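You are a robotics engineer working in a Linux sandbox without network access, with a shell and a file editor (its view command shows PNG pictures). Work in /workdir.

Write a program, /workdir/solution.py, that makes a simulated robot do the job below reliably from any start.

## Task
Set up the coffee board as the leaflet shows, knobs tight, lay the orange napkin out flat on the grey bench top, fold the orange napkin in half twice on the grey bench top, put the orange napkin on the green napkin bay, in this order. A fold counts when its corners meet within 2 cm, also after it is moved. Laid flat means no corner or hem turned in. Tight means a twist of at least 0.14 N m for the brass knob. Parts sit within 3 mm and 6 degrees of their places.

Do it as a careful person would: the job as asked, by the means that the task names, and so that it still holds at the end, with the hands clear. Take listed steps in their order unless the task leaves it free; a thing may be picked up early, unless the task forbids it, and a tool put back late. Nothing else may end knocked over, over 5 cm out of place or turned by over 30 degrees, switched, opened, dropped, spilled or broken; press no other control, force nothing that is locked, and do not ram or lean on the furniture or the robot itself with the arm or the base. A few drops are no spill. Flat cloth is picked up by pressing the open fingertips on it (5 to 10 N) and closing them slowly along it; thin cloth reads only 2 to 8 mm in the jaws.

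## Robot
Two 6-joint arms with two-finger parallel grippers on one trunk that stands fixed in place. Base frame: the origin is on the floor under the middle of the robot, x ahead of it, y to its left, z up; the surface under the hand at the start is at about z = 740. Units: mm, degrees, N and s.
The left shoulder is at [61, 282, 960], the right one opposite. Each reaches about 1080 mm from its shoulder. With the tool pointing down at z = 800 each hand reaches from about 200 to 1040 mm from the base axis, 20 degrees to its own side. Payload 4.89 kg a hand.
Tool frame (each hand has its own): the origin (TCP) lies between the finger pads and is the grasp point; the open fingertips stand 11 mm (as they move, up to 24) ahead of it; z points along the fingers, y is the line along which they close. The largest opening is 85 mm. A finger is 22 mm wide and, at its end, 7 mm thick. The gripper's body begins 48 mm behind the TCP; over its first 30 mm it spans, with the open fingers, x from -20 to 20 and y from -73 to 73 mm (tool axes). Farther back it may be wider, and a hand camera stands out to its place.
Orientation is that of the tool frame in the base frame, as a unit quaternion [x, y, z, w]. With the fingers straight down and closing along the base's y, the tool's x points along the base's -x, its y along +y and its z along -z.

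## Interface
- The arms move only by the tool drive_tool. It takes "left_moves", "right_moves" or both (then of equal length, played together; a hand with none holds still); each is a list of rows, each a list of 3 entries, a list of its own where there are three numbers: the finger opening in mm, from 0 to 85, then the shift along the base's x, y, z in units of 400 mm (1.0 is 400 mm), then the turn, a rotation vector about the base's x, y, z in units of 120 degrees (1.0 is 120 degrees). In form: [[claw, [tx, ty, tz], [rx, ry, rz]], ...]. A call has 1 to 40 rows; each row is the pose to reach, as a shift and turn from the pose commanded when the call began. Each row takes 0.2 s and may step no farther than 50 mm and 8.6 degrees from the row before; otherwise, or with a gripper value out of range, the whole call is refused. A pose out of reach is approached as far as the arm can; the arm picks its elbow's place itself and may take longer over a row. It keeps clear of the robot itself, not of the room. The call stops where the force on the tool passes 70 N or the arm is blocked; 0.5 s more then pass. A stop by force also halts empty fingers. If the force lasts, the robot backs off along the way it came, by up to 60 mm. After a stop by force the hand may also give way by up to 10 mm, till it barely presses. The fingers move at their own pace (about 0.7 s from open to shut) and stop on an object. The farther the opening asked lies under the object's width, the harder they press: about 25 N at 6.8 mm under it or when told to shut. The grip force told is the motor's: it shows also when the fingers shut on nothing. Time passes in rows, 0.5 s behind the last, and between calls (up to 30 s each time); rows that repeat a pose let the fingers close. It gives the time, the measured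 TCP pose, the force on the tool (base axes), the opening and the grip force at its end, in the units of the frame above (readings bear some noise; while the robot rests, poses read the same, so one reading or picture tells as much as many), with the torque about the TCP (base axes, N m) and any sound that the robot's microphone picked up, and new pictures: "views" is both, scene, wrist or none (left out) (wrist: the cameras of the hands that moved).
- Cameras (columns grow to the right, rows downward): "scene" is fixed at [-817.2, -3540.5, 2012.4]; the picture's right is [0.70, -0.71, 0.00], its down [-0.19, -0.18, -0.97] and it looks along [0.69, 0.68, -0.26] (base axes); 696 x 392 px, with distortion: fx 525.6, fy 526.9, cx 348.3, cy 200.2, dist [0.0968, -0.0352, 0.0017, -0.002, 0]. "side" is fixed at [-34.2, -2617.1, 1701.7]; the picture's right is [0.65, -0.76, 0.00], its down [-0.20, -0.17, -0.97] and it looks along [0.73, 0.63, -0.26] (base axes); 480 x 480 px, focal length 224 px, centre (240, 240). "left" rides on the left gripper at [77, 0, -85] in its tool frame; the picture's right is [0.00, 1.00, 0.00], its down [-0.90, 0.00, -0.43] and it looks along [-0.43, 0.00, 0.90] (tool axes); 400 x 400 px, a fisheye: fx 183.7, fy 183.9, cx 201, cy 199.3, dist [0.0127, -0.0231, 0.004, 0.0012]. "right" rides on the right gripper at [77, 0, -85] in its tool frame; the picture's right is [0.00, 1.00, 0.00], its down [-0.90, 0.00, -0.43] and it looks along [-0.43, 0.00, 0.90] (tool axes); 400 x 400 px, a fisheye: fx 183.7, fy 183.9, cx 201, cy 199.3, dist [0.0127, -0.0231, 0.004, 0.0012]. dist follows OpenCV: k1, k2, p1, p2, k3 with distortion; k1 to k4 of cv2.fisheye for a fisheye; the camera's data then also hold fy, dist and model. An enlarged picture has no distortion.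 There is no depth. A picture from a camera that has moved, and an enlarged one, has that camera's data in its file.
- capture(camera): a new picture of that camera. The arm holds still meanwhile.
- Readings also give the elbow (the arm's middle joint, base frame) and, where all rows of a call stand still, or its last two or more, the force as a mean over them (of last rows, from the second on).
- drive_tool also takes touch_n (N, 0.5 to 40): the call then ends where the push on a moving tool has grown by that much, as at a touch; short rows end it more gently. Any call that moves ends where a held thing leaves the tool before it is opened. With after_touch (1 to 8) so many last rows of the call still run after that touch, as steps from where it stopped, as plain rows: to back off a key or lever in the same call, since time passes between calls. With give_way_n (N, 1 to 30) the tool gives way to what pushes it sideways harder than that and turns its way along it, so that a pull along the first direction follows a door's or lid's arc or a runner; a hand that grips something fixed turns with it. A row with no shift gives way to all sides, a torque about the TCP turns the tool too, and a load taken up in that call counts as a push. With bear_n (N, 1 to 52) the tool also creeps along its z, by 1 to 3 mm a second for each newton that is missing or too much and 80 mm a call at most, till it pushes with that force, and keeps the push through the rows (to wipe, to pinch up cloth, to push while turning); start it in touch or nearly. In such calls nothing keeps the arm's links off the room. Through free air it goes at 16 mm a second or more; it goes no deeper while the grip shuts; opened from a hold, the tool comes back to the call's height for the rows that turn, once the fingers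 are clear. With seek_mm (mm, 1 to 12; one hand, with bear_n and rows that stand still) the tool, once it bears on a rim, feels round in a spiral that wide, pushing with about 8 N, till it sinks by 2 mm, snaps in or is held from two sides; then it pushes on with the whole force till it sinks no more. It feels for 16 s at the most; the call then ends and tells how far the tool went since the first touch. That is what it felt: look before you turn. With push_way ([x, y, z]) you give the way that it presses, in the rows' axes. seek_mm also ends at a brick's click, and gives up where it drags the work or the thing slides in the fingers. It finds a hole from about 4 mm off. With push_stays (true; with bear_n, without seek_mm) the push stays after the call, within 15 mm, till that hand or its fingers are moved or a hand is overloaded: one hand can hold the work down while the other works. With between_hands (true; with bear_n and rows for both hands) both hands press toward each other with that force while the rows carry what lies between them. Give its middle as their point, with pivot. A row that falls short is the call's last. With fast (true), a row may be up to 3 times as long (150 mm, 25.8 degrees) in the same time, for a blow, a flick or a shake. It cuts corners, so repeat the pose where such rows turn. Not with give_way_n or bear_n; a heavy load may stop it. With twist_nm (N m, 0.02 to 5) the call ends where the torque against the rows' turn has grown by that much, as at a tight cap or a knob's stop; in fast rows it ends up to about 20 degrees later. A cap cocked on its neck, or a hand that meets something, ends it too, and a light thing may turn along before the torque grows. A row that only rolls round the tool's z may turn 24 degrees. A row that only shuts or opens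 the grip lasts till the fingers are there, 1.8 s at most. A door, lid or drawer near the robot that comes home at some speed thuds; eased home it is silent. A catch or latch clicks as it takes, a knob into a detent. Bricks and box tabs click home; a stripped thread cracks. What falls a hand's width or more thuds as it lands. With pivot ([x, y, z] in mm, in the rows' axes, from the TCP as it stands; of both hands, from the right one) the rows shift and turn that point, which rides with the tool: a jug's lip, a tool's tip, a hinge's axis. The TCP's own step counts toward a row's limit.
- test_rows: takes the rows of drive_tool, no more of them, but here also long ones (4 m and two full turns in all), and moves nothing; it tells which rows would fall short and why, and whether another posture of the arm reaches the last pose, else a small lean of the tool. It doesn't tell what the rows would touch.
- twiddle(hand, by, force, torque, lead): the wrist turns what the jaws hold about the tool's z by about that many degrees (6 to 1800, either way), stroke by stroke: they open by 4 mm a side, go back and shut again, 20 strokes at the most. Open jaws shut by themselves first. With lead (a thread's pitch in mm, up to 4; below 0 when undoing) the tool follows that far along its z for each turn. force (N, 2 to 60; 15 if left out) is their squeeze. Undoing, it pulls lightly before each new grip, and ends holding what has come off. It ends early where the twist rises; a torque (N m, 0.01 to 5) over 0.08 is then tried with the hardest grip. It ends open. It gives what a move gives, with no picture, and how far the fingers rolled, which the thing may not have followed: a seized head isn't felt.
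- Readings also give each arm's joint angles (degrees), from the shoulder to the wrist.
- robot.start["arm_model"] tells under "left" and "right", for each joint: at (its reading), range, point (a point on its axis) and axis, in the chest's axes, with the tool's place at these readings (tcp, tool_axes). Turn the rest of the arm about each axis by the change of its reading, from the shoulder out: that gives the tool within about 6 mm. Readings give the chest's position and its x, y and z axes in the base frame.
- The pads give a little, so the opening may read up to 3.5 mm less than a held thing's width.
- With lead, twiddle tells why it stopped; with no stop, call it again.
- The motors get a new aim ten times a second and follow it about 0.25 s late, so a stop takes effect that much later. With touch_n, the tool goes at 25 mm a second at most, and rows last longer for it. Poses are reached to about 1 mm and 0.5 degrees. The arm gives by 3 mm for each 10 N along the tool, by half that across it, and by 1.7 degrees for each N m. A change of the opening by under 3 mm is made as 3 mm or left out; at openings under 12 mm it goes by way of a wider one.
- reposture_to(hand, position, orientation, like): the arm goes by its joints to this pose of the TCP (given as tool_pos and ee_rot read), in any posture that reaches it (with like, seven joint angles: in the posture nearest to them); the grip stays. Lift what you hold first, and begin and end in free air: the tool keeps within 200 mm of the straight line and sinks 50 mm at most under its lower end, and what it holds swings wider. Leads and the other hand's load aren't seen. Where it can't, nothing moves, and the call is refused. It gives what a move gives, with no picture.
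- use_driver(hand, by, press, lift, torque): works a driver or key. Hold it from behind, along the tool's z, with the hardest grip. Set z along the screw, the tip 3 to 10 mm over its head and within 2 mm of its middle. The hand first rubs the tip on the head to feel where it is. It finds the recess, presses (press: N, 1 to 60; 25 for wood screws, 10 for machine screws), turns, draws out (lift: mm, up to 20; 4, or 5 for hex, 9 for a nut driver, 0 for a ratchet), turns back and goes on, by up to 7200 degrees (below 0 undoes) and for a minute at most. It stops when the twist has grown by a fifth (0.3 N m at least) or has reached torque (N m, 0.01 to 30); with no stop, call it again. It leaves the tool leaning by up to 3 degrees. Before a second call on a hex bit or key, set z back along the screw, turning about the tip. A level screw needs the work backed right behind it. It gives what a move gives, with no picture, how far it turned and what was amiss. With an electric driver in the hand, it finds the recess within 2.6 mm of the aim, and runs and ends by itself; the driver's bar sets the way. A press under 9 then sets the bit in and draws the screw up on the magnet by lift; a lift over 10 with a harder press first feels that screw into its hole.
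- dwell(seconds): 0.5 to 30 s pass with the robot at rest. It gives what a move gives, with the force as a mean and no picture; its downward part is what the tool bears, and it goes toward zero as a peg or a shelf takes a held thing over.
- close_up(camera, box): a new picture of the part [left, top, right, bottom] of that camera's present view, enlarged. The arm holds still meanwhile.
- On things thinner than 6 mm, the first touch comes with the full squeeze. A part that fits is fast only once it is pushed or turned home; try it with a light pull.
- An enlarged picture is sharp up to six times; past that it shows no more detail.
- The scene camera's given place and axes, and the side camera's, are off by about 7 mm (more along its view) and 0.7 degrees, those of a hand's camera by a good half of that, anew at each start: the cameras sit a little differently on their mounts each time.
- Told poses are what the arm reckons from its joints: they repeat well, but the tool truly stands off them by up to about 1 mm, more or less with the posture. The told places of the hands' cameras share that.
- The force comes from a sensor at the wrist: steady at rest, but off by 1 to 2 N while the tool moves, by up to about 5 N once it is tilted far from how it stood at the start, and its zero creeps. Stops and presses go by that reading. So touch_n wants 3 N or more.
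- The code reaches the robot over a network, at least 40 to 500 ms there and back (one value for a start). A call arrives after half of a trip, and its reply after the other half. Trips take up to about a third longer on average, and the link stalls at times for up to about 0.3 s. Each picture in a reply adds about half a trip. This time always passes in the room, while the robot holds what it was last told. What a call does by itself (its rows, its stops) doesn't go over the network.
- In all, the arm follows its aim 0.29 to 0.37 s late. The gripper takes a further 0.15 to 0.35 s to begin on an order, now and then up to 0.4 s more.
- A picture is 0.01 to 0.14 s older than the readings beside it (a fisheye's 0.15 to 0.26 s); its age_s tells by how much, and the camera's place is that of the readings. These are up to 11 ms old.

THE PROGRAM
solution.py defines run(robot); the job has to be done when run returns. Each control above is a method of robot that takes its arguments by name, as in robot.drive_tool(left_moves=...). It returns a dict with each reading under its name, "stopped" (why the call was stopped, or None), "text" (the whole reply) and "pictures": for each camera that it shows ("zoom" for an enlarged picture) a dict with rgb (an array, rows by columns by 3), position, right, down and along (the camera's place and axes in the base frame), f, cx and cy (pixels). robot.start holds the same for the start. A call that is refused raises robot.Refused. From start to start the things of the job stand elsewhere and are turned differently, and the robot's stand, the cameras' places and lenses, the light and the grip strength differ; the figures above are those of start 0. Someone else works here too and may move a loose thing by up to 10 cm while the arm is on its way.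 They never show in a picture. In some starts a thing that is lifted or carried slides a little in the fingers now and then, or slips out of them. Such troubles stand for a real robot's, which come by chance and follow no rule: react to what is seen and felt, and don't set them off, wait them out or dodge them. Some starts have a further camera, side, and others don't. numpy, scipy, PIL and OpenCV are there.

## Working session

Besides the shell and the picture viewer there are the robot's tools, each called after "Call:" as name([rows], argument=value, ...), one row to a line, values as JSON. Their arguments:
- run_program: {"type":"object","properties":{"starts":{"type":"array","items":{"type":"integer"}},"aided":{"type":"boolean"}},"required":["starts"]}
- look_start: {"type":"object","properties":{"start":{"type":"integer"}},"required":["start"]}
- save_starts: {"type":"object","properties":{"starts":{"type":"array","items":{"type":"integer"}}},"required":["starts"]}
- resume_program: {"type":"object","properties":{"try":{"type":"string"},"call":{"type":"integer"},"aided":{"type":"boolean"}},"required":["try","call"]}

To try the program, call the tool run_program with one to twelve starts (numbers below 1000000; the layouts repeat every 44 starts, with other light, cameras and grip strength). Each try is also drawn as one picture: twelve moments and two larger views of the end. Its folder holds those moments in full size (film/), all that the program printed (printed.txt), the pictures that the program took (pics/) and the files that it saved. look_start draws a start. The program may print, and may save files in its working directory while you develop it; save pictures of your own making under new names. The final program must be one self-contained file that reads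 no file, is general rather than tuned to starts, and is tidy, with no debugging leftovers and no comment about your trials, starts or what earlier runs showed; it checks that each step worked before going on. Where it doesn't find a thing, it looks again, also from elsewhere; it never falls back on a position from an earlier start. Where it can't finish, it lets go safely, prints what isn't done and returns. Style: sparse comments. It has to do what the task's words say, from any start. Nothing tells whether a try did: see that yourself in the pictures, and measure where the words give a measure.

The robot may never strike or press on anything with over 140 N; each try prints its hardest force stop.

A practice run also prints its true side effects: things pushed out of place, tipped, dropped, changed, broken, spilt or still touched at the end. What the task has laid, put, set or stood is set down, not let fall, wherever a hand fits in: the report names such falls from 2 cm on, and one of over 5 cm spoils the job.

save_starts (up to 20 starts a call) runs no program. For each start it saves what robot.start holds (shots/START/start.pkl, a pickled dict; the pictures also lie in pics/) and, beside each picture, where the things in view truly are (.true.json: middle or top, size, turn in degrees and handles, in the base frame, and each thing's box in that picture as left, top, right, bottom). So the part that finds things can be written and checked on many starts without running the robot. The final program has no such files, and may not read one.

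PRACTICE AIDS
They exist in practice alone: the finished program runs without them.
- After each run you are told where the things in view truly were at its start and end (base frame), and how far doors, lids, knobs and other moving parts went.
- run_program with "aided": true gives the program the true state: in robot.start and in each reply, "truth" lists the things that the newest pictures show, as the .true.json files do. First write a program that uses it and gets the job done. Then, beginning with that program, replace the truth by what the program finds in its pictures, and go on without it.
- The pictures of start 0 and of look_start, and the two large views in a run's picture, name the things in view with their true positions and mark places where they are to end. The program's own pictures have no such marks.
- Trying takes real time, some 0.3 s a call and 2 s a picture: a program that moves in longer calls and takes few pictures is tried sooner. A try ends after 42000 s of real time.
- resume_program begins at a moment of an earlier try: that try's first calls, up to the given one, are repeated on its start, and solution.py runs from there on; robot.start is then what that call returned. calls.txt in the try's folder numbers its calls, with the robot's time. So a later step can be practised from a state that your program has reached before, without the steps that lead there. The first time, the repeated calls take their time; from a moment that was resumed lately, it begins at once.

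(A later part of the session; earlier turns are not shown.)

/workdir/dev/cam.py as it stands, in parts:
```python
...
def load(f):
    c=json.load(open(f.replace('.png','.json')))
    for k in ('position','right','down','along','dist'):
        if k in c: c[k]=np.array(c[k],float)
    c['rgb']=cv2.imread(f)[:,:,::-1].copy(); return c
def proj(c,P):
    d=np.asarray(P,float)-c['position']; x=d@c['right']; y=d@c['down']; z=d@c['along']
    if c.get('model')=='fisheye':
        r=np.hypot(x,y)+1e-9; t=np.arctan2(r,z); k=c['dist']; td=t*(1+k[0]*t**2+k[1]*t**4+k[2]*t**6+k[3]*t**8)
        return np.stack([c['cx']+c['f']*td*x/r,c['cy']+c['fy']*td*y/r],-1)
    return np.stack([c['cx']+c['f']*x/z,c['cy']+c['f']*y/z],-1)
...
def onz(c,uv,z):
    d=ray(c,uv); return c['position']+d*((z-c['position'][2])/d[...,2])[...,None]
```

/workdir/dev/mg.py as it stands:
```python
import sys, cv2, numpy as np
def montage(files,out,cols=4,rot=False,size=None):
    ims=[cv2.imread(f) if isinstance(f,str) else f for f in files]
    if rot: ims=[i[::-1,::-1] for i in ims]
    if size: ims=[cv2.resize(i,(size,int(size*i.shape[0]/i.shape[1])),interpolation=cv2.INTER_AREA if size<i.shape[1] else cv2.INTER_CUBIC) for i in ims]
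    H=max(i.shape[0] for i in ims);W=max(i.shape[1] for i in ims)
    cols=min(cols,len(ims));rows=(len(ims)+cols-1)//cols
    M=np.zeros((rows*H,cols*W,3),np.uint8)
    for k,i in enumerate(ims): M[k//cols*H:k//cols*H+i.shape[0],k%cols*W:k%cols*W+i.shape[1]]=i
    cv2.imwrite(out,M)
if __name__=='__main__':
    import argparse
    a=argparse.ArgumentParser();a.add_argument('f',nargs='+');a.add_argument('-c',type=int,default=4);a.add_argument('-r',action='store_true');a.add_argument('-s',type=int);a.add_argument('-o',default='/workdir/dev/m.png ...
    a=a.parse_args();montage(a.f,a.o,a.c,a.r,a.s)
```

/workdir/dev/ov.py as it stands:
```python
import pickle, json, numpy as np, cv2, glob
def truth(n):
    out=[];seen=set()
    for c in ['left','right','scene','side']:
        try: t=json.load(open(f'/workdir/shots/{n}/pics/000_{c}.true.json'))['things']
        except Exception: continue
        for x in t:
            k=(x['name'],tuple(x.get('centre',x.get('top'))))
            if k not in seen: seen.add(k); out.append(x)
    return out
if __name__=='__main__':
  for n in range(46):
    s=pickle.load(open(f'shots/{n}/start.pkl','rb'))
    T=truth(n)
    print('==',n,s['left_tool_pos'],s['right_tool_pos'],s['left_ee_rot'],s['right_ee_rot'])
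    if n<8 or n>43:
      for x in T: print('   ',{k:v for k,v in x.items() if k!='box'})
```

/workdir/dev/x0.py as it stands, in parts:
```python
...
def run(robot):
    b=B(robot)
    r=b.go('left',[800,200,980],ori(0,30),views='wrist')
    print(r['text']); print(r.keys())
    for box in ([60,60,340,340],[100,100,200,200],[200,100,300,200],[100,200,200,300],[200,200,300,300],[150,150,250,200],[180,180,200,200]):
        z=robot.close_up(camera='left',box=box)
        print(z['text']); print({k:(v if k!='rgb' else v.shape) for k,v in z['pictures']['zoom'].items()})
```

View /workdir/dev/m.png

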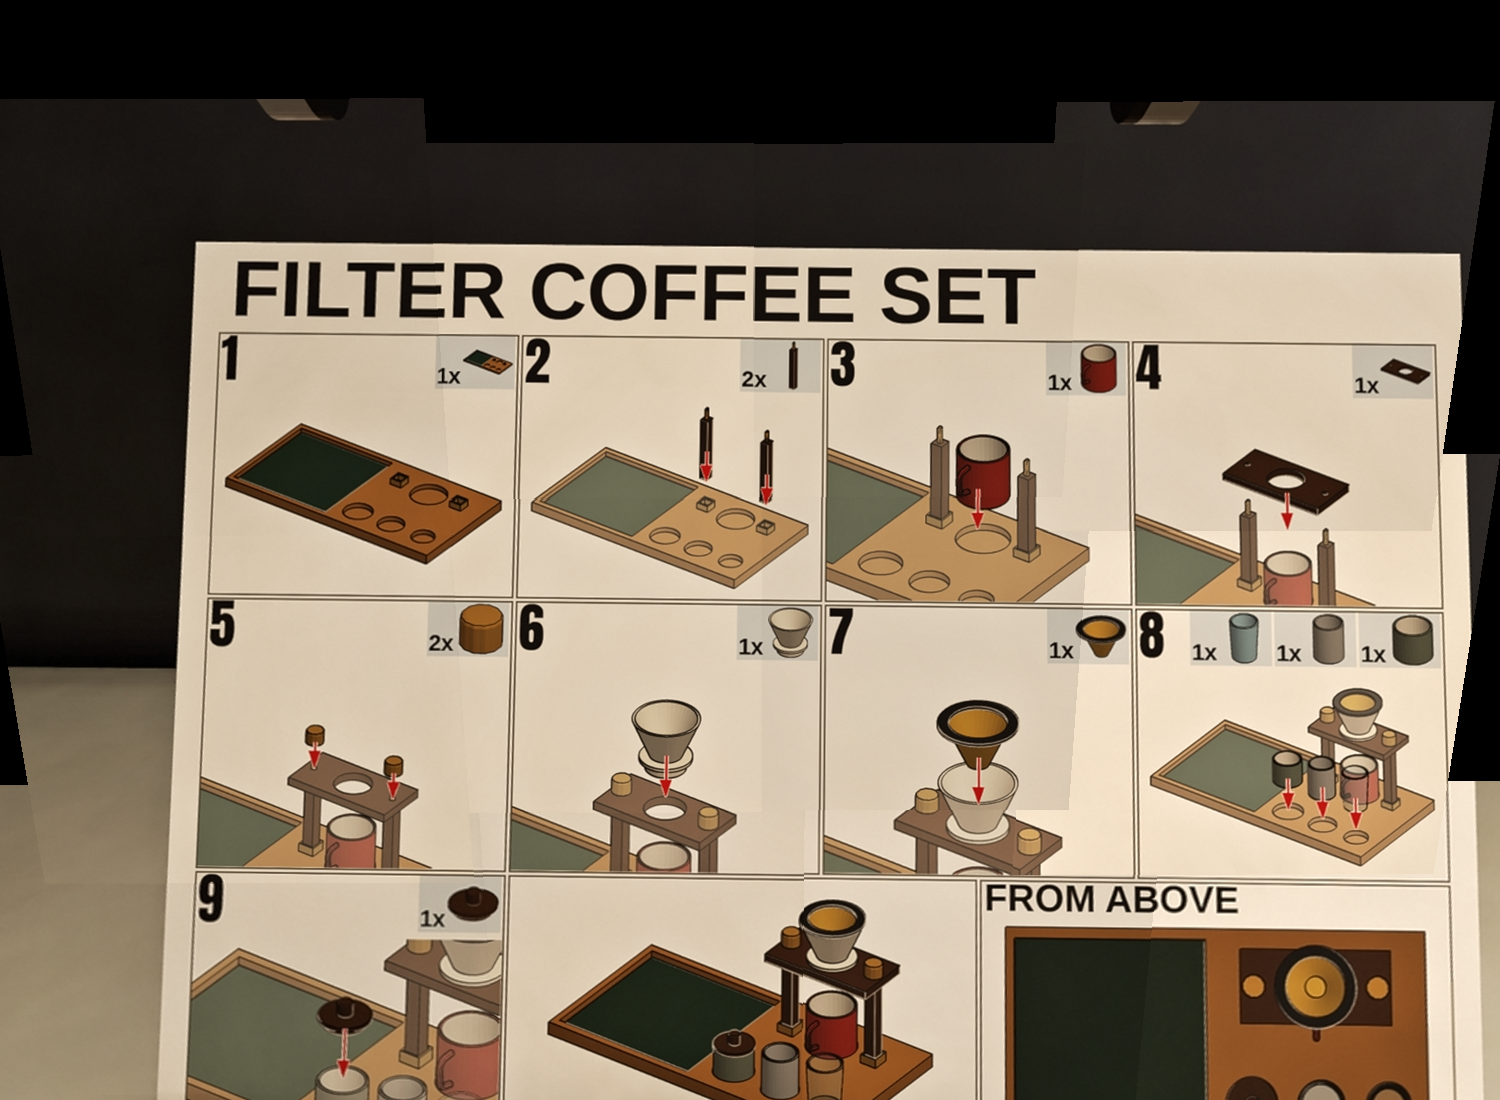

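View /workdir/dev/m2.png

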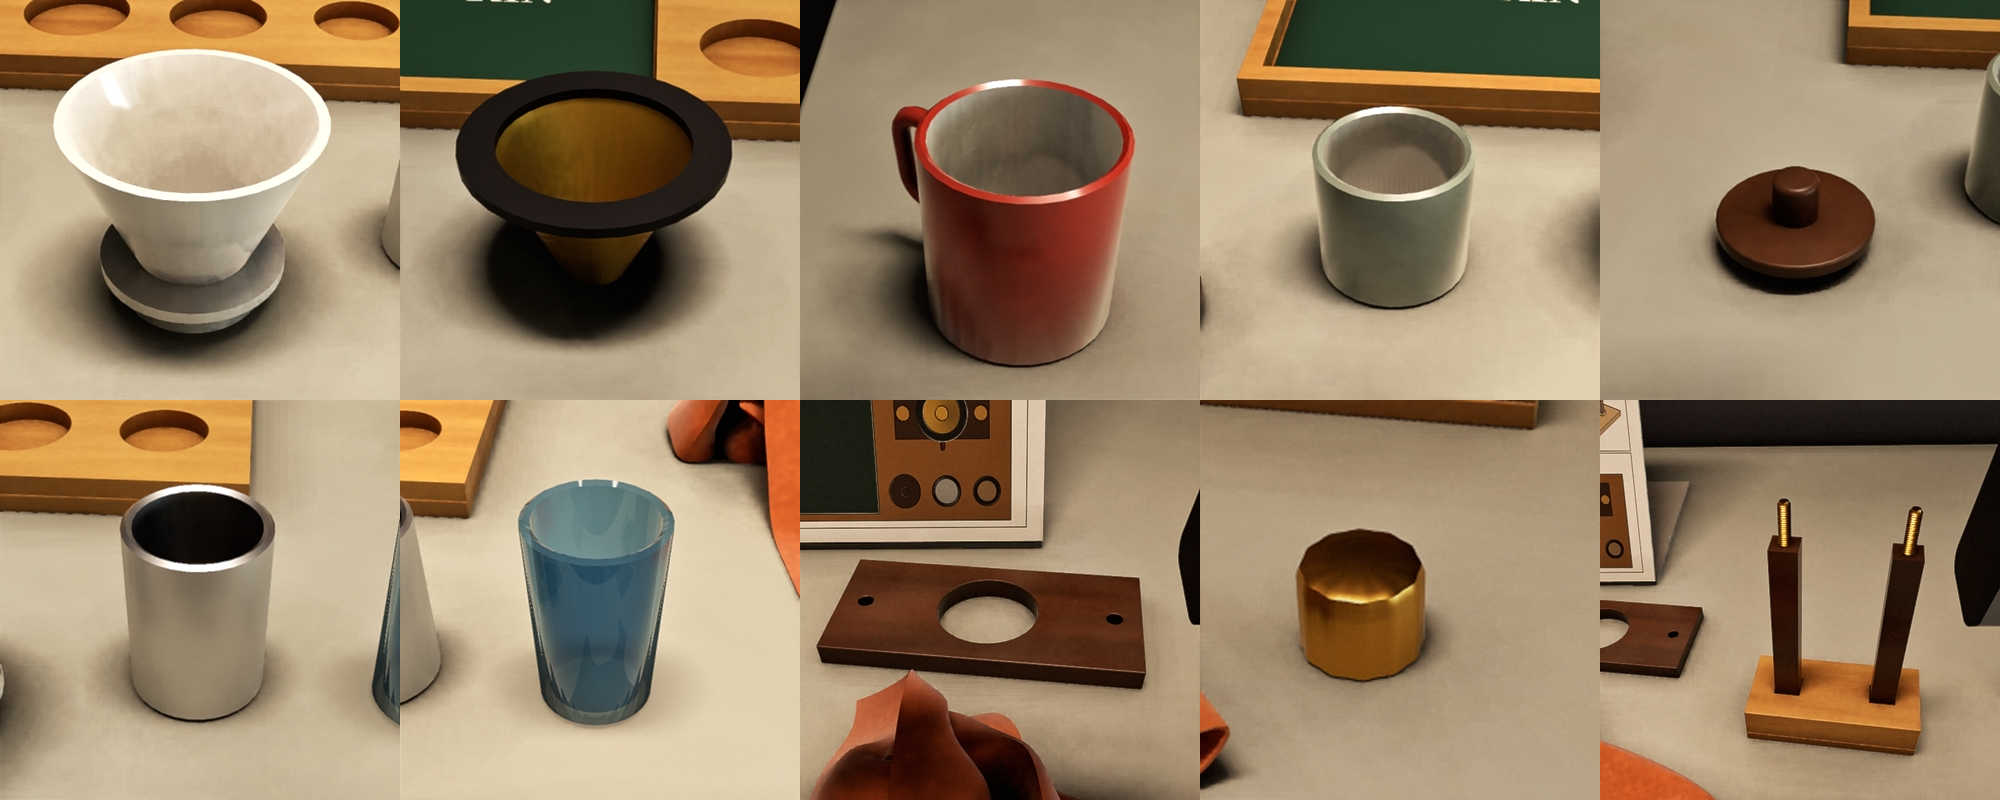

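```bash
cd /workdir; cat > dev/lay.py <<'E'
import sys; sys.path.insert(0,'/workdir/dev')
from ov import truth
import numpy as np, cv2, collections
sizes=collections.defaultdict(set); rng=collections.defaultdict(list)
tiles=[]
for n in range(44):
    T=truth(n); im=np.full((200,330,3),255,np.uint8)
    def px(p): return (int(165-(p[1]-100)*0.22),int(190-(p[0]-400)*0.22))
    bd=[t for t in T if t['name']=='coffee board'][0]
    for t in T:
        c=t.get('centre',t.get('top'))
        if 'size' in t:
            sizes[t['name']].add(tuple(t['size'])+(c[2],t.get('tilt',0)))
            a=np.radians(t['yaw']); ex=np.array([np.cos(a),np.sin(a)]); ey=np.array([-ex[1],ex[0]])
            P=[np.array(c[:2])+ex*t['size'][0]/2*i+ey*t['size'][1]/2*j for i,j in((1,1),(1,-1),(-1,-1),(-1,1))]
            cv2.polylines(im,[np.array([px(p) for p in P])],True,(0,0,0) if 'post' not in t['name'] else (255,0,0),1)
            rng[t['name']].append([c[0],c[1],t['yaw'],np.hypot(c[0]-60,c[1]-420),np.hypot(c[0]-60,c[1]+420)])
        else:
            cv2.polylines(im,[np.array([px(p) for p in t['corners']])],True,(0,120,255),2)
            oc=np.array(t['own_corners']); rng['nap'].append([c[0],c[1],t['lies_open'],np.linalg.norm(oc-np.roll(oc,1,0),axis=1).max(),t['top_z']])
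    for s in(1,-1): cv2.circle(im,px((60,420*s)),int(910*.22),(0,180,0),1)
    cv2.putText(im,str(n),(2,14),0,.5,(0,0,255))
    tiles.append(im)
np.set_printoptions(suppress=True,precision=2)
for k,v in sizes.items(): print(k,v)
for k,v in rng.items(): print(k,len(v),np.min(v,0),np.max(v,0))
from mg import montage
montage(tiles,'/workdir/dev/m.png',6)
E
python3 dev/lay.py
```

```text
coffee board {(390.0, 200.0, 27.0, 753.0, 0)}
stand bridge {(140.0, 68.0, 10.0, 745.0, 0)}
coffee dripper {(73.0, 73.0, 62.0, 771.0, 0)}
stand post {(14.0, 14.0, 130.0, 811.0, 0)}
mesh filter {(76.0, 76.0, 45.0, 762.0, 0)}
enamel mug {(58.0, 79.0, 60.0, 770.0, 0)}
sugar pot {(46.0, 46.0, 40.0, 760.0, 0)}
milk pot {(42.0, 42.0, 55.0, 767.0, 0)}
small water glass {(42.0, 42.0, 62.0, 771.0, 0)}
sugar pot lid {(48.0, 48.0, 24.0, 752.0, 0)}
brass knob {(22.0, 22.0, 17.0, 748.0, 0)}
grey bench top {(1290.0, 710.0, 740.0, 0)}
green napkin bay {(178.0, 180.0, 748.0, 0)}
coffee board 44 [690.   204.   -95.   633.88 913.05] [ 783.    470.    -85.    744.04 1092.7 ]
stand bridge 44 [ 589.   -344.   -160.    745.7   542.22] [ 996.    130.    160.   1103.25  970.38]
coffee dripper 44 [ 475.     31.   -180.    416.65  664.7 ] [811.   402.   178.   805.41 965.78]
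stand post 88 [ 637.   -313.   -126.    759.94  644.16] [ 951.     72.    -59.   1074.02  957.13]
mesh filter 44 [ 454.    253.   -167.    410.44  823.37] [ 704.    812.    177.    753.92 1390.17]
enamel mug 44 [ 459.    395.   -179.    407.31  919.03] [ 710.    703.    178.    697.14 1270.81]
sugar pot 44 [ 451.    391.   -169.    399.25  942.61] [ 675.    777.    174.    668.35 1318.18]
milk pot 44 [ 452.    -26.   -172.    453.49  581.74] [632.   292.   178.   706.69 865.45]
small water glass 44 [ 457.   -110.   -172.    457.32  541.3 ] [773.   287.   164.   828.52 872.32]
sugar pot lid 44 [ 437.    377.   -174.    382.56  906.55] [ 783.    806.    170.    732.09 1343.72]
brass knob 87 [ 507.   -424.   -176.    610.63  557.56] [1020.     54.    177.   1178.04 1035.82]
nap 44 [ 545.   -206.      0.25  158.62  784.  ] [670.    67.     0.38 234.91 813.  ]
grey bench top 44 [780.     0.   -90.   739.8  859.83] [ 880.    250.    -90.    899.61 1020.69]
green napkin bay 44 [687.   302.   -95.   627.08 983.78] [ 784.    567.    -85.    727.67 1169.32]
```

View /workdir/dev/m.png

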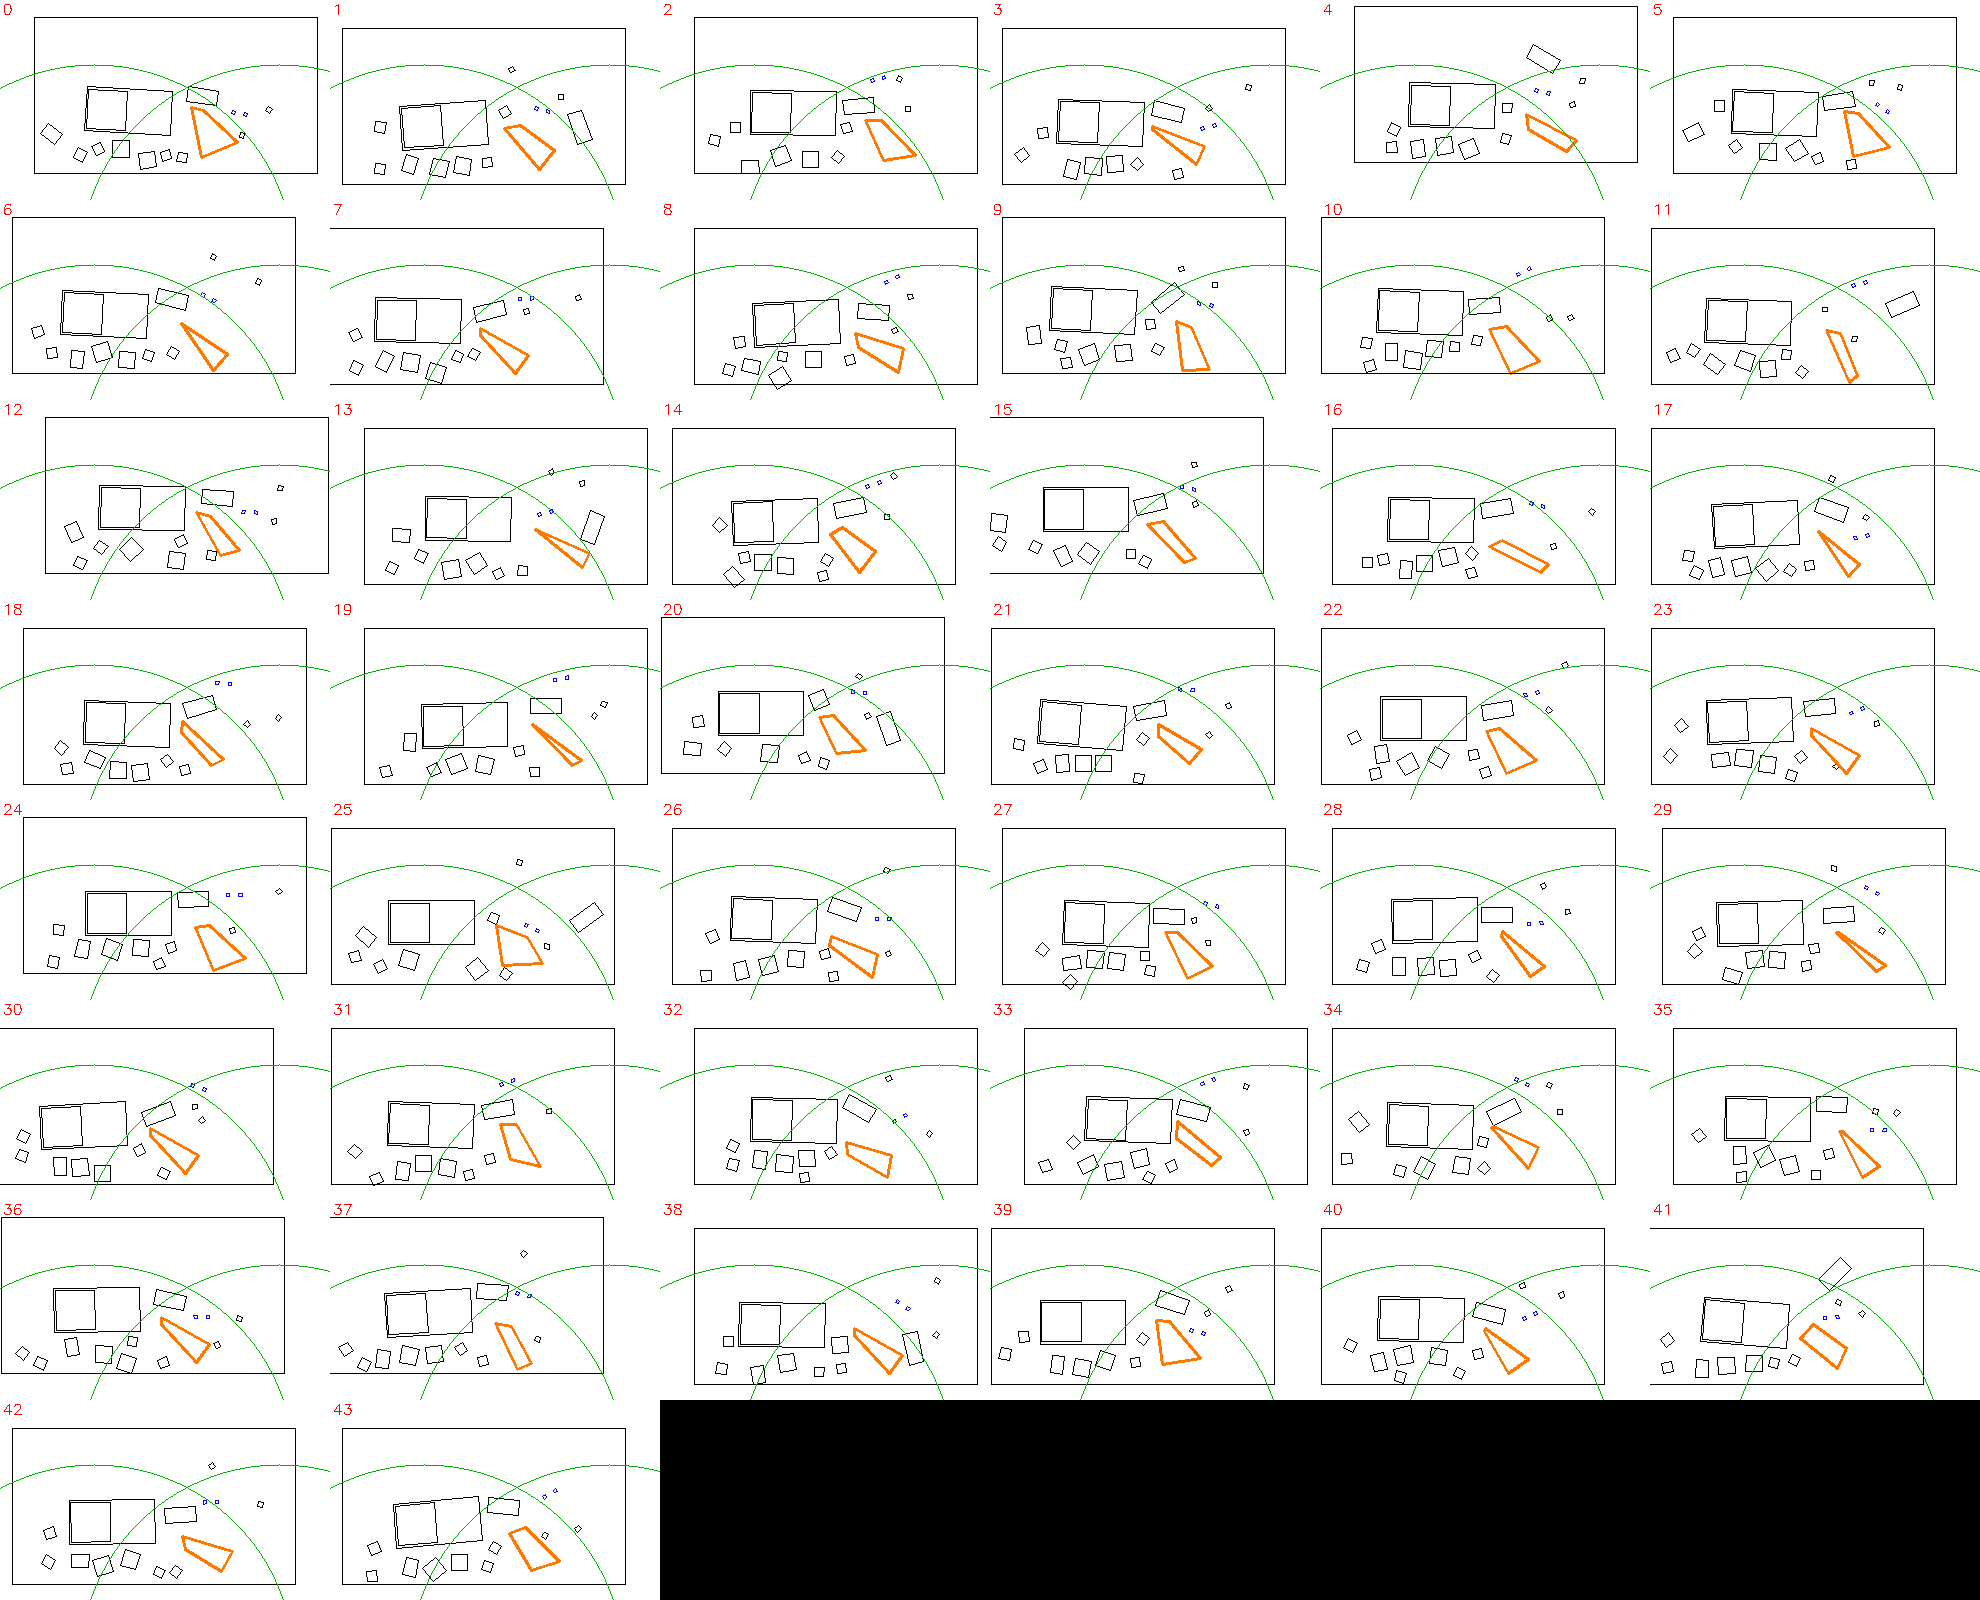

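```bash
cd /workdir; cat > dev/naps.py <<'E'
import sys; sys.path.insert(0,'/workdir/dev')
from ov import truth
from cam import *
from mg import montage
import pickle
tiles=[]
for n in range(0,24):
    s=pickle.load(open(f'shots/{n}/start.pkl','rb')); c=s['pictures']['right']
    t=[t for t in truth(n) if 'napkin' in t['name'] and 'own_corners' in t][0]
    u,v=np.meshgrid(np.arange(320)-160,np.arange(320)-160)
    P=np.stack([t['centre'][0]-v,t['centre'][1]-u,np.full(u.shape,750)],-1)
    m=proj(c,P).astype(np.float32); im=cv2.remap(c['rgb'],m[...,0],m[...,1],cv2.INTER_CUBIC)[:,:,::-1].copy()
    for i,p in enumerate(t['own_corners']):
        q=onz(c,proj(c,p),750); q=(int(160-(q[1]-t['centre'][1])),int(160-(q[0]-t['centre'][0])))
        cv2.circle(im,q,3,(255,0,0),-1); cv2.putText(im,f'{i}:{int(p[2]-740)}',q,0,.4,(255,0,0))
    cv2.putText(im,str(n),(2,14),0,.5,(0,0,255)); tiles.append(im)
montage(tiles,'/workdir/dev/m.png',6,size=280)
for n in range(0,46,5):
    s=pickle.load(open(f'shots/{n}/start.pkl','rb'))
    print(n,[(k,p['f'],p['rgb'].shape[:2],p.get('model')) for k,p in s['pictures'].items() if k in('left','right')],s['pictures']['scene']['position'])
E
python3 dev/naps.py
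```

```text
0 [('right', 183.7, (400, 400), 'fisheye'), ('left', 183.7, (400, 400), 'fisheye')] [ -817.2 -3540.5  2012.4]
5 [('right', 183.7, (400, 400), 'fisheye'), ('left', 183.7, (400, 400), 'fisheye')] [  -2.9   12.  1498.4]
10 [('right', 183.7, (400, 400), 'fisheye'), ('left', 183.7, (400, 400), 'fisheye')] [ -220.3 -2874.1  1497.1]
15 [('right', 183.7, (400, 400), 'fisheye'), ('left', 183.7, (400, 400), 'fisheye')] [ -612.1 -2476.9  1594.2]
20 [('right', 183.7, (400, 400), 'fisheye'), ('left', 183.7, (400, 400), 'fisheye')] [  -6.2   21.9 1496.6]
25 [('right', 183.7, (400, 400), 'fisheye'), ('left', 183.7, (400, 400), 'fisheye')] [  -4.4   18.8 1498.1]
30 [('right', 183.7, (400, 400), 'fisheye'), ('left', 183.7, (400, 400), 'fisheye')] [  -3.    16.7 1499.3]
35 [('right', 183.7, (400, 400), 'fisheye'), ('left', 183.7, (400, 400), 'fisheye')] [  -3.9   12.5 1497. ]
40 [('right', 183.7, (400, 400), 'fisheye'), ('left', 183.7, (400, 400), 'fisheye')] [  -2.7   14.4 1499.2]
45 [('right', 183.7, (400, 400), 'fisheye'), ('left', 183.7, (400, 400), 'fisheye')] [-7.0000e-01  1.1000e+01  1.5016e+03]
```

View /workdir/dev/m.png

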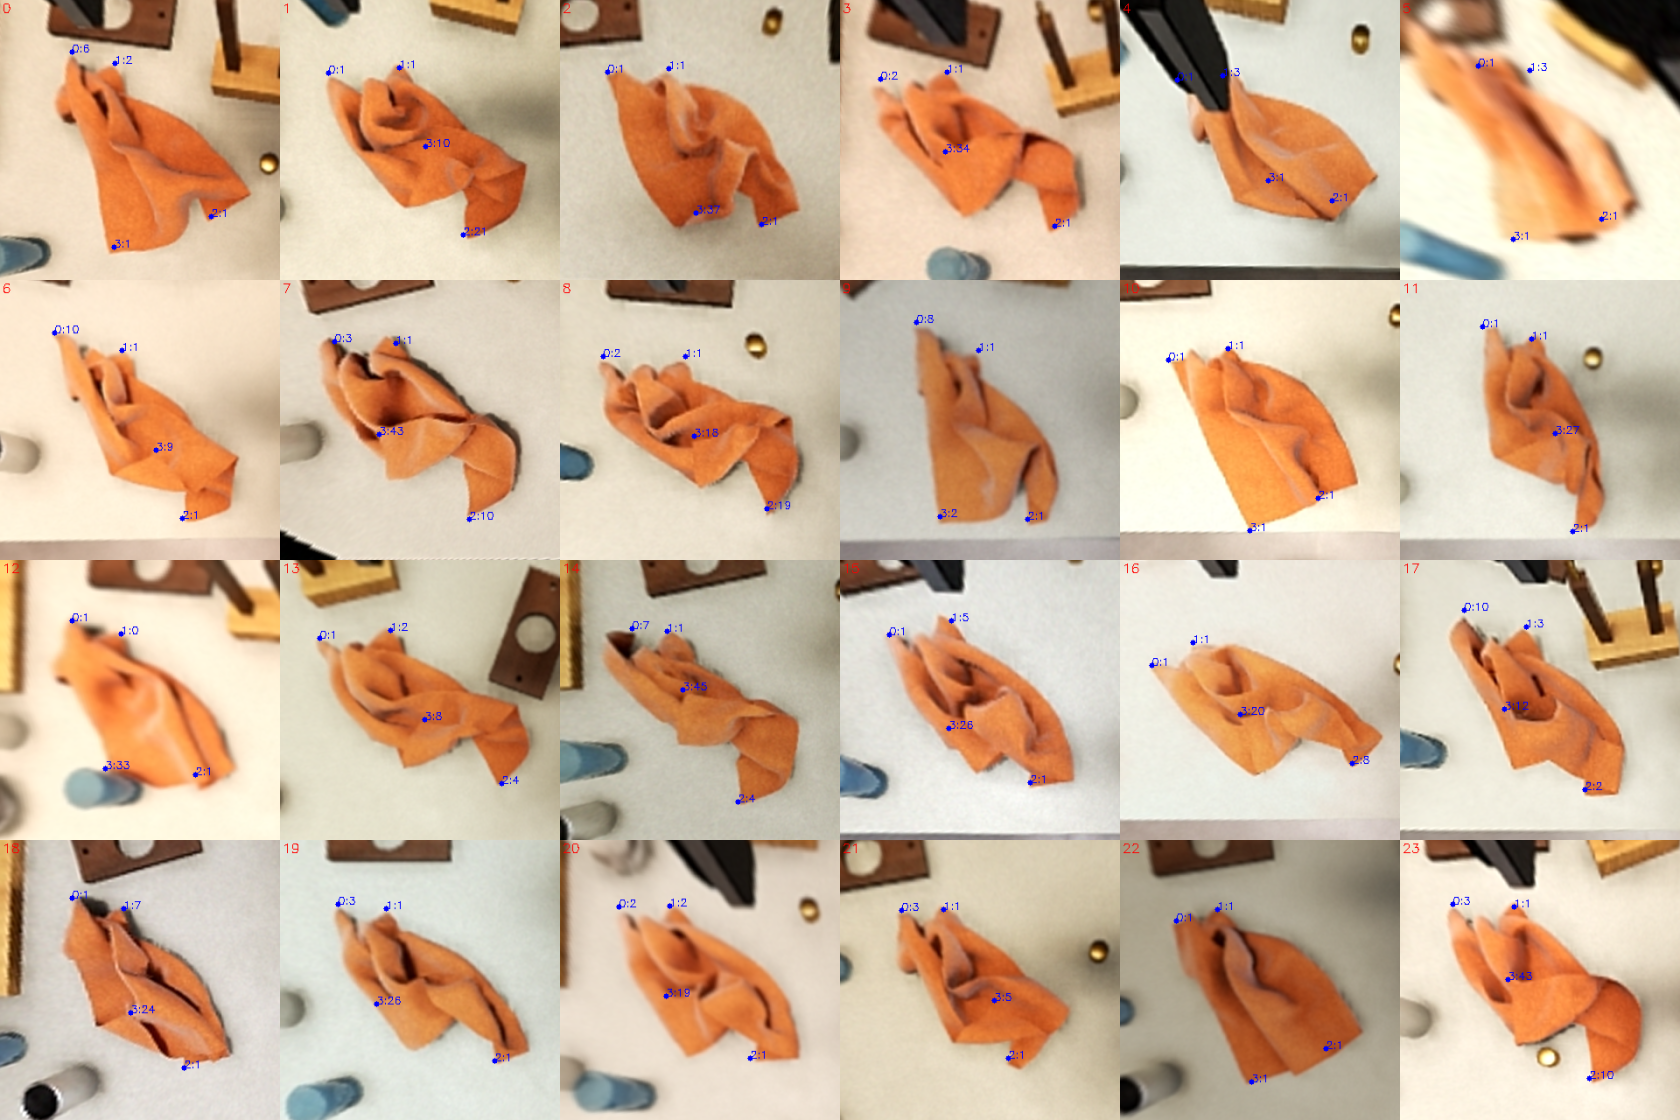

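```bash
mkdir -p /workdir/src; cd /workdir; cat > src/a_core.py <<'E'
"""Sets up the coffee board, then flattens, folds and stows the napkin, by wrist cameras and touch."""
import itertools

import cv2
import numpy as np
from scipy import ndimage, optimize
from scipy.spatial.transform import Rotation as Rot

UP = np.array([0.0, 0.0, 1.0])
DOWN = Rot.from_quat([0, 1, 0, 0])
LENS = np.array([77.0, 0.0, -85.0])


class Trouble(Exception):
    """A step did not work."""


# ---------------------------------------------------------------- geometry

def norm(v):
    return np.linalg.norm(v, axis=-1)


def unit(v):
    v = np.asarray(v, float)
    return v / (norm(v)[..., None] + 1e-12)


def wrap(angle, period=360.0):
    return (angle + period / 2) % period - period / 2


def heading(v):
    return np.degrees(np.arctan2(v[1], v[0]))


def way(angle):
    a = np.radians(angle)
    return np.stack([np.cos(a), np.sin(a), np.zeros_like(a)], -1)


def at(p, z):
    return np.array([p[0], p[1], z], float)


def spin(angle):
    return Rot.from_euler("z", angle, degrees=True)


def frame(yaw, tilt=0.0, roll=0.0):
    """Tool orientation: the camera faces yaw, and the fingers lean that way by tilt."""
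    return spin(yaw) * Rot.from_euler("y", -tilt, degrees=True) * DOWN * spin(roll)


# ---------------------------------------------------------------- arms

class Hand:
    def __init__(self, bot, name):
        self.bot, self.name = bot, name
        self.side = 1 if name == "left" else -1
        model = bot.now["arm_model"][name]
        point, axis = np.array(model["point"]), np.array(model["axis"])
        self.base = point[0] + np.array(bot.now["chest position"])
        flat = point - np.outer(point @ axis[1], axis[1])
        self.span = norm(flat[3] - flat[1]) + norm(flat[4] - flat[3])
        self.offset = abs((point[6] - point[0]) @ axis[1])
        self.link = abs((point[6] - point[5]) @ axis[5])
        self.length = abs((np.array(model["tcp"]) - point[5]) @ axis[6])
        self.turn = np.array([heading(self.rot.apply([-1, 0, 0])), 0.0, 0.0])
        self.claw = 85.0
        self.mount = np.zeros(6)

    @property
    def pos(self):
        return np.array(self.bot.now[self.name + "_tool_pos"], float)

    @property
    def rot(self):
        return Rot.from_quat(self.bot.now[self.name + "_ee_rot"])

    @property
    def width(self):
        return self.bot.now[self.name + "_gripper_width"]

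    @property
    def force(self):
        return np.array(self.bot.now[self.name + "_contact_force"], float)

    @property
    def other(self):
        return self.bot.right if self.side > 0 else self.bot.left

    def posture(self, pos, rot):
        """Reach to spare (mm), last joint's angle, wrist's side bend and the first wrist joint's place."""
        x, _, z = rot.as_matrix().T
        wrist = pos - self.length * z - self.base
        swing = heading(wrist) + self.side * np.degrees(np.arcsin(min(1.0, self.offset / norm(wrist[:2]))))
        ahead, across = way(swing), way(swing + 90)
        link = unit(np.cross(z, across))
        joint = wrist - self.link * link
        stretch = np.hypot(joint @ ahead, joint[2])
        roll = np.degrees(np.arctan2(np.cross(-link, x) @ z, -link @ x))
        bend = np.degrees(np.arcsin(z @ across))
        return min(self.span - stretch, stretch - 230), roll, bend, self.base + joint - (joint @ across) * across

    def reaches(self, pos, turn, spare=6.0):
        slack, roll, bend, _ = self.posture(np.asarray(pos, float), frame(*turn))
        return slack > spare and abs(roll) < 170 and abs(bend) < 62

    def unwound(self, start, turn0, pos, turn):
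        """The yaw to turn to, counted the way round that the last joint allows."""
        best = None
        for extra in (0, 360, -360):
            goal = np.array([turn0[0] + wrap(turn[0] - turn0[0]) + extra, turn[1], turn[2]])
            rolls = [self.posture(start + (pos - start) * s, frame(*(turn0 + (goal - turn0) * s)))[1]
                     for s in np.linspace(0, 1, 9)]
            worst = np.abs(np.degrees(np.unwrap(np.radians(rolls)))).max()
            if best is None or worst < best[0] - 1:
                best = (worst, goal)
        return best[1]

    def plan(self, stops, step=48.0, rows=None):
        """Rows through the stops; a stop is (position, turn or None, opening or None)."""
        pos, turn, out = self.pos, self.turn.copy(), []
        lag = (self.rot * frame(*turn).inv()).as_rotvec()
        for k, stop in enumerate(stops):
            goal, aim, claw = (list(stop) + [None, None])[:3]
            goal = pos if goal is None else np.asarray(goal, float)
            aim = turn if aim is None else self.unwound(pos, turn, goal, (list(aim) + [0.0, 0.0])[:3])
            self.claw = self.claw if claw is None else float(np.clip(claw, 0, 85))
            change = np.abs(aim - turn)
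            upright = max(abs(aim[1]), abs(turn[1])) < 1e-6 and norm(goal - pos) < 1e-6 and not lag.any()
            angle = np.hypot(change[0] + change[2], change[1]) + np.degrees(norm(lag))
            n = int(max(1, np.ceil(norm(goal - pos) / step), np.ceil(angle / (22 if upright else 8.3))))
            n = rows[k] if rows else n
            for s in np.arange(1, n + 1) / n:
                out.append((self.claw, pos + (goal - pos) * s,
                            Rot.from_rotvec(lag * (1 - s)) * frame(*(turn + (aim - turn) * s))))
            pos, turn, lag = goal, aim, np.zeros(3)
        self.turn = turn
        return out

    def go(self, *stops, step=48.0, **options):
        return self.bot.drive({self: self.plan(stops, step)}, **options)

    def shift(self, by, rows=1, claw=None, **options):
        """A straight move counted from the commanded pose, for use in contact."""
        self.claw = self.claw if claw is None else float(np.clip(claw, 0, 85))
        moves = [[self.claw, list(np.asarray(by, float) * k / rows / 400), [0, 0, 0]] for k in range(1, rows + 1)]
        return self.bot.call("drive_tool", **{self.name + "_moves": moves}, **options)

    def settle(self, pos, turn=None, within=0.3):
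        self.go((pos, turn))
        for _ in range(3):
            if norm(self.pos - pos) < within:
                break
            self.go((pos, turn))

    def grip(self, claw):
        self.shift([0, 0, 0], 2, claw)
        return self.width


class Bot:
    def __init__(self, robot):
        self.robot, self.now = robot, dict(robot.start)
        self.left, self.right = Hand(self, "left"), Hand(self, "right")
        self.hands = (self.left, self.right)

    def call(self, name, **arguments):
        try:
            reply = getattr(self.robot, name)(**arguments)
        except self.robot.Refused as refusal:
            raise Trouble(f"the robot refused {name}: {refusal}") from refusal
        self.now.update(reply)
        trace(self, name, arguments, reply)  #dev
        return reply

    def drive(self, plans, **options):
        """Plays planned rows of one or both hands, in as few calls as the limits allow."""
        base = {hand: (hand.pos, hand.rot) for hand in plans}
        total, first = max(len(rows) for rows in plans.values()), 0
        while True:
            moves, last = {hand: [] for hand in plans}, first
            while last < total and last - first < 40:
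                rows = {hand: rows[min(last, len(rows) - 1)] for hand, rows in plans.items()}
                turns = {hand: (row[2] * base[hand][1].inv()).as_rotvec(degrees=True) for hand, row in rows.items()}
                if max(norm(t) for t in turns.values()) > 168:
                    break
                for hand, row in rows.items():
                    moves[hand].append([row[0], list((row[1] - base[hand][0]) / 400), list(turns[hand] / 120)])
                last += 1
            reply = self.call("drive_tool", **{hand.name + "_moves": rows for hand, rows in moves.items()}, **options)
            if last >= total or reply["stopped"]:
                return reply
            base = {hand: rows[min(last, len(rows)) - 1][1:] for hand, rows in plans.items()}
            first = last

    def together(self, left, right, step=48.0, **options):
        """Both hands pass their stops at the same moments."""
        counts = []
        for k in range(1, len(left) + 1):
            lengths = []
            for hand, stops in zip(self.hands, (left, right)):
                kept = hand.turn, hand.claw
                before = len(hand.plan(stops[:k - 1], step))
                hand.turn, hand.claw = kept
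                lengths.append(len(hand.plan(stops[:k], step)) - before)
                hand.turn, hand.claw = kept
            counts.append(max(lengths))
        return self.drive({self.left: self.left.plan(left, rows=counts),
                           self.right: self.right.plan(right, rows=counts)}, **options)


E
cat > dev/devhead.py <<'E'
# ---- dev only
import time as _time, pickle as _pickle
_T0=[None]
def log(*a):
    with open('log.txt','a') as f:
        with np.printoptions(precision=2,suppress=True,linewidth=200): print(*[round(x,2) if isinstance(x,float) else x for x in a],file=f)
_N=[0]
def trace(bot,name,args,reply):
    _N[0]+=1
    if _T0[0] is None: _T0[0]=_time.time()
    hs=[h for h in bot.hands if h.name+'_moves' in args or args.get('hand')==h.name or args.get('camera')==h.name]
    o={k:v for k,v in args.items() if not k.endswith('_moves')}
    extra=[l for l in reply['text'].split('\n') if not l.startswith(('time','left_','right_','chest','left joints','right joints'))]
    with open('trace.txt','a') as f:
        print(_N[0],f"t={bot.now['time']} rt={_time.time()-_T0[0]:.0f}",name,o,*[f"{h.name} {h.pos.tolist()} w={h.width} F={h.force.tolist()}" for h in hs if name!='close_up'],'STOP:'+str(reply['stopped']) if reply.get('stopped') else '',extra if name!='close_up' else '',file=f)
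def true(bot,name):
    t=bot.now.get('truth'); 
    if t is None: return []
    t=t['things'] if isinstance(t,dict) else t
    return [x for x in t if x['name']==name]
# ---- end dev
E
cat > dev/mk.sh <<'E'
#!/bin/bash
# usage: mk.sh experiment.py  -> solution.py = src + dev helpers + experiment
cd /workdir; cat src/*.py dev/devhead.py "$@" > solution.py; python3 -c "import ast;ast.parse(open('/workdir/solution.py').read())"; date
E
chmod +x dev/mk.sh
cat > dev/c1.py <<'E'
def nap(b):
    t=true(b,'orange napkin')[0]; log('nap',t['own_corners'],t['lies_open'],t['top_z']); return np.array(t['own_corners'])
def run(robot):
    b=Bot(robot); L,R=b.hands
    for h in b.hands: log(h.span,h.offset,h.link,h.length,h.base,h.posture(h.pos,h.rot))
    C=nap(b); mid=C.mean(0)
    c=C[3]; d=unit(at(mid-c,0)); p=c+d*18
    yaw=heading(d)
    R.go((at(p,900),(yaw,),40),(at(p,780),),views='wrist')
    log(R.posture(R.pos,R.rot),b.now['right_joint angles'])
    R.go((at(p,750),),touch_n=4,step=10)
    R.shift([0,0,0],3,bear_n=7,views='wrist')
    rows=[[w,[0,0,0],[0,0,0]] for w in (34,28,22,16,10,4,0,0,0)]
    b.call('drive_tool',right_moves=rows,bear_n=7,views='wrist'); R.claw=0
    nap(b)
    R.go((at(p,800),),step=20,views='wrist'); nap(b)
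    L.go(([640,250,930],(-90,55),None))
    R.go((at(p,900),),([620,-60,1130],(0,)),step=30,views='wrist'); 
    b.call('dwell',seconds=1)
    b.call('capture',camera='left');nap(b)
    b.call('close_up',camera='left',box=[100,80,300,280])
    b.call('capture',camera='scene')
E
dev/mk.sh dev/c1.py; python3 - <<'E'
import pickle
print([n for n in range(46) if pickle.load(open(f'/workdir/shots/{n}/start.pkl','rb'))['pictures']['scene']['position'][1]>-100])
E
```

```text
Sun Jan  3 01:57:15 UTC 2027
[2, 3, 4, 5, 7, 9, 13, 14, 17, 19, 20, 21, 23, 25, 26, 27, 29, 30, 32, 33, 34, 35, 38, 39, 40, 42, 43, 45]
```

Call:
run_program(starts=[10], aided=true)

```text
start 10: the program ran to its end; ended at 19 s after 11 calls; force stops 0; side effects: cof napkin is still touched; picture: runs/007_start10/film.png
truly, at the start (base frame, mm): coffee board middle [754.0, 394.0, 753.0], turned -92.0 degrees; stand bridge middle [782.0, 101.0, 745.0], turned -86.0 degrees; coffee dripper middle [586.0, 330.0, 771.0], turned -5.0 degrees; stand post middle [926.0, -51.0, 811.0], turned -63.0 degrees; stand post middle [951.0, -101.0, 811.0], turned -63.0 degrees; mesh filter middle [535.0, 428.0, 762.0], turned -7.0 degrees; enamel mug middle [574.0, 525.0, 770.0], turned -90.0 degrees; sugar pot middle [613.0, 639.0, 760.0], turned -99.0 degrees; milk pot middle [625.0, 136.0, 767.0], turned 81.0 degrees; small water glass middle [597.0, 238.0, 771.0], turned -3.0 degrees; sugar pot lid middle [509.0, 624.0, 752.0], turned -162.0 degrees; brass knob middle [727.0, -193.0, 748.0], turned 119.0 degrees; brass knob middle [729.0, -290.0, 748.0], turned -62.0 degrees; orange napkin middle [602.0, -31.0, 753.0], its own corners [[674.0, 78.0, 741.0], [687.0, 9.0, 741.0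], [512.0, -97.0, 741.0], [474.0, -17.0, 741.0]], 37% lying open; grey bench top top [830.0, 200.0, 740.0], turned -90.0 degrees; green napkin bay top [757.0, 492.0, 748.0], turned -92.0 degrees
truly, at the end (base frame, mm): coffee board middle [754.0, 394.0, 753.0], turned -92.0 degrees; stand bridge middle [782.0, 101.0, 745.0], turned -86.0 degrees; coffee dripper middle [586.0, 330.0, 771.0], turned -5.0 degrees; stand post middle [926.0, -51.0, 811.0], turned -63.0 degrees; stand post middle [951.0, -101.0, 811.0], turned -63.0 degrees; mesh filter middle [535.0, 428.0, 762.0], turned -7.0 degrees; enamel mug middle [574.0, 525.0, 770.0], turned -90.0 degrees; sugar pot middle [613.0, 639.0, 760.0], turned -99.0 degrees; milk pot middle [625.0, 136.0, 767.0], turned 81.0 degrees; small water glass middle [597.0, 238.0, 771.0], turned -3.0 degrees; sugar pot lid middle [509.0, 624.0, 752.0], turned -162.0 degrees; brass knob middle [727.0, -193.0, 748.0], turned 119.0 degrees; brass knob middle [729.0, -290.0, 748.0], turned -62.0 degrees; orange napkin middle [634.0, -71.0, 940.0], its own corners [[616.0, -17.0, 891.0], [631.0, -122.0, 775.0], [602.0, -6.0, 863.0], [615.0, -49.0, 1102.0]], 15% lying open; grey bench top top [830.0, 200.0, 740.0], turned -90.0 degrees; green napkin bay top [757.0, 492.0, 748.0], turned -92.0 degrees
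```

```bash
cd /workdir; cd runs/007_start10; cat log.txt trace.txt | cut -c1-260; ls . pics film | tr '\n' ' '; python3 ../../dev/mg.py -r $(ls pics/*.png | grep -v 000_ | grep -v scene) film/$(ls film | tail -1) -s 400
```

```text
816.95 134.03 99.97 242.05 [ 60.2 419.8 960.2] (np.float64(267.0644119384882), np.float64(11.31446770064556), np.float64(0.0), array([ 534.07,  514.61, 1222.55]))
816.96 133.98 99.99 242.13 [  60.2 -420.2  960.2] (np.float64(213.86840646309963), np.float64(15.259250983840252), np.float64(0.0), array([ 554.79, -285.27, 1277.83]))
nap [[674.0, 78.0, 741.0], [687.0, 9.0, 741.0], [512.0, -97.0, 741.0], [474.0, -17.0, 741.0]] 0.37 791.0
(np.float64(250.70754889935728), np.float64(24.889490548474672), np.float64(0.15452767598398467), array([ 472.84, -181.5 , 1022.11])) [30.0, 31.8, 0.0, 108.0, 139.7, 89.9, 24.9]
nap [[674.0, 79.0, 741.0], [687.0, 9.0, 741.0], [511.0, -98.0, 741.0], [479.0, -16.0, 741.0]] 0.37 790.0
nap [[674.0, 78.0, 741.0], [687.0, 9.0, 741.0], [511.0, -100.0, 741.0], [484.0, -5.0, 767.0]] 0.37 788.0
nap [[608.0, -28.0, 892.0], [645.0, -116.0, 775.0], [593.0, -22.0, 861.0], [615.0, -49.0, 1102.0]] 0.15 1117.0
1 t=2.3 rt=0 drive_tool {'views': 'wrist'} right [491.8, -15.0, 779.9] w=40.5 F=[0.2, -0.1, 0.2]  []
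2 t=4.1 rt=4 drive_tool {'touch_n': 4} right [492.1, -15.0, 763.6] w=40.5 F=[0.0, -0.1, 2.2] STOP:stopped in row 3 (right hand): the force on the tool changed by as much as was asked; the commanded pose now lies on the row's line, as far along as the tool got 
3 t=5.4 rt=10 drive_tool {'bear_n': 7, 'views': 'wrist'} right [491.9, -15.3, 763.4] w=40.7 F=[-1.0, -0.4, 7.1]  []
4 t=8.6 rt=23 drive_tool {'bear_n': 7, 'views': 'wrist'} right [492.4, -15.4, 765.3] w=1.5 F=[0.5, -1.3, 7.0]  []
5 t=9.8 rt=28 drive_tool {'views': 'wrist'} right [491.0, -15.7, 796.8] w=1.5 F=[0.1, 0.2, -0.6]  []
6 t=13.3 rt=40 drive_tool {} left [639.9, 249.5, 930.4] w=85.3 F=[-0.5, 3.4, -0.8]  []
7 t=16.6 rt=55 drive_tool {'views': 'wrist'} right [620.6, -60.3, 1130.1] w=1.5 F=[0.5, 0.4, -0.9]  []
8 t=18.3 rt=61 dwell {'seconds': 1}  []
9 t=18.3 rt=62 capture {'camera': 'left'} left [640.0, 249.9, 930.3] w=85.3 F=[-0.9, 3.1, -0.8]  ['taken']
10 t=18.3 rt=64 close_up {'camera': 'left', 'box': [100, 80, 300, 280]}  
11 t=18.3 rt=65 capture {'camera': 'scene'}  ['taken']
.: calls.txt film film.png log.txt pics printed.txt solution.py trace.txt  film: 00_0s.png 01_0s.png 02_5s.png 03_5s.png 04_13s.png 05_13s.png 06_18s.png 07_18s.png 08_19s.png 09_19s.png 10_19s.png 11_19s.png  pics: 000_left.json 000_left.png 000_right.json 000_right.png 000_scene.json 000_scene.png 000_side.json 000_side.png 001_right.json 001_right.png 003_right.json 003_right.png 005_right.json 005_right.png 006_right.json 006_right.png 009_right.json 009_right.png 012_left.json 012_left.png 013_zoom.json 013_zoom.png 014_scene.json 014_scene.png 
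```

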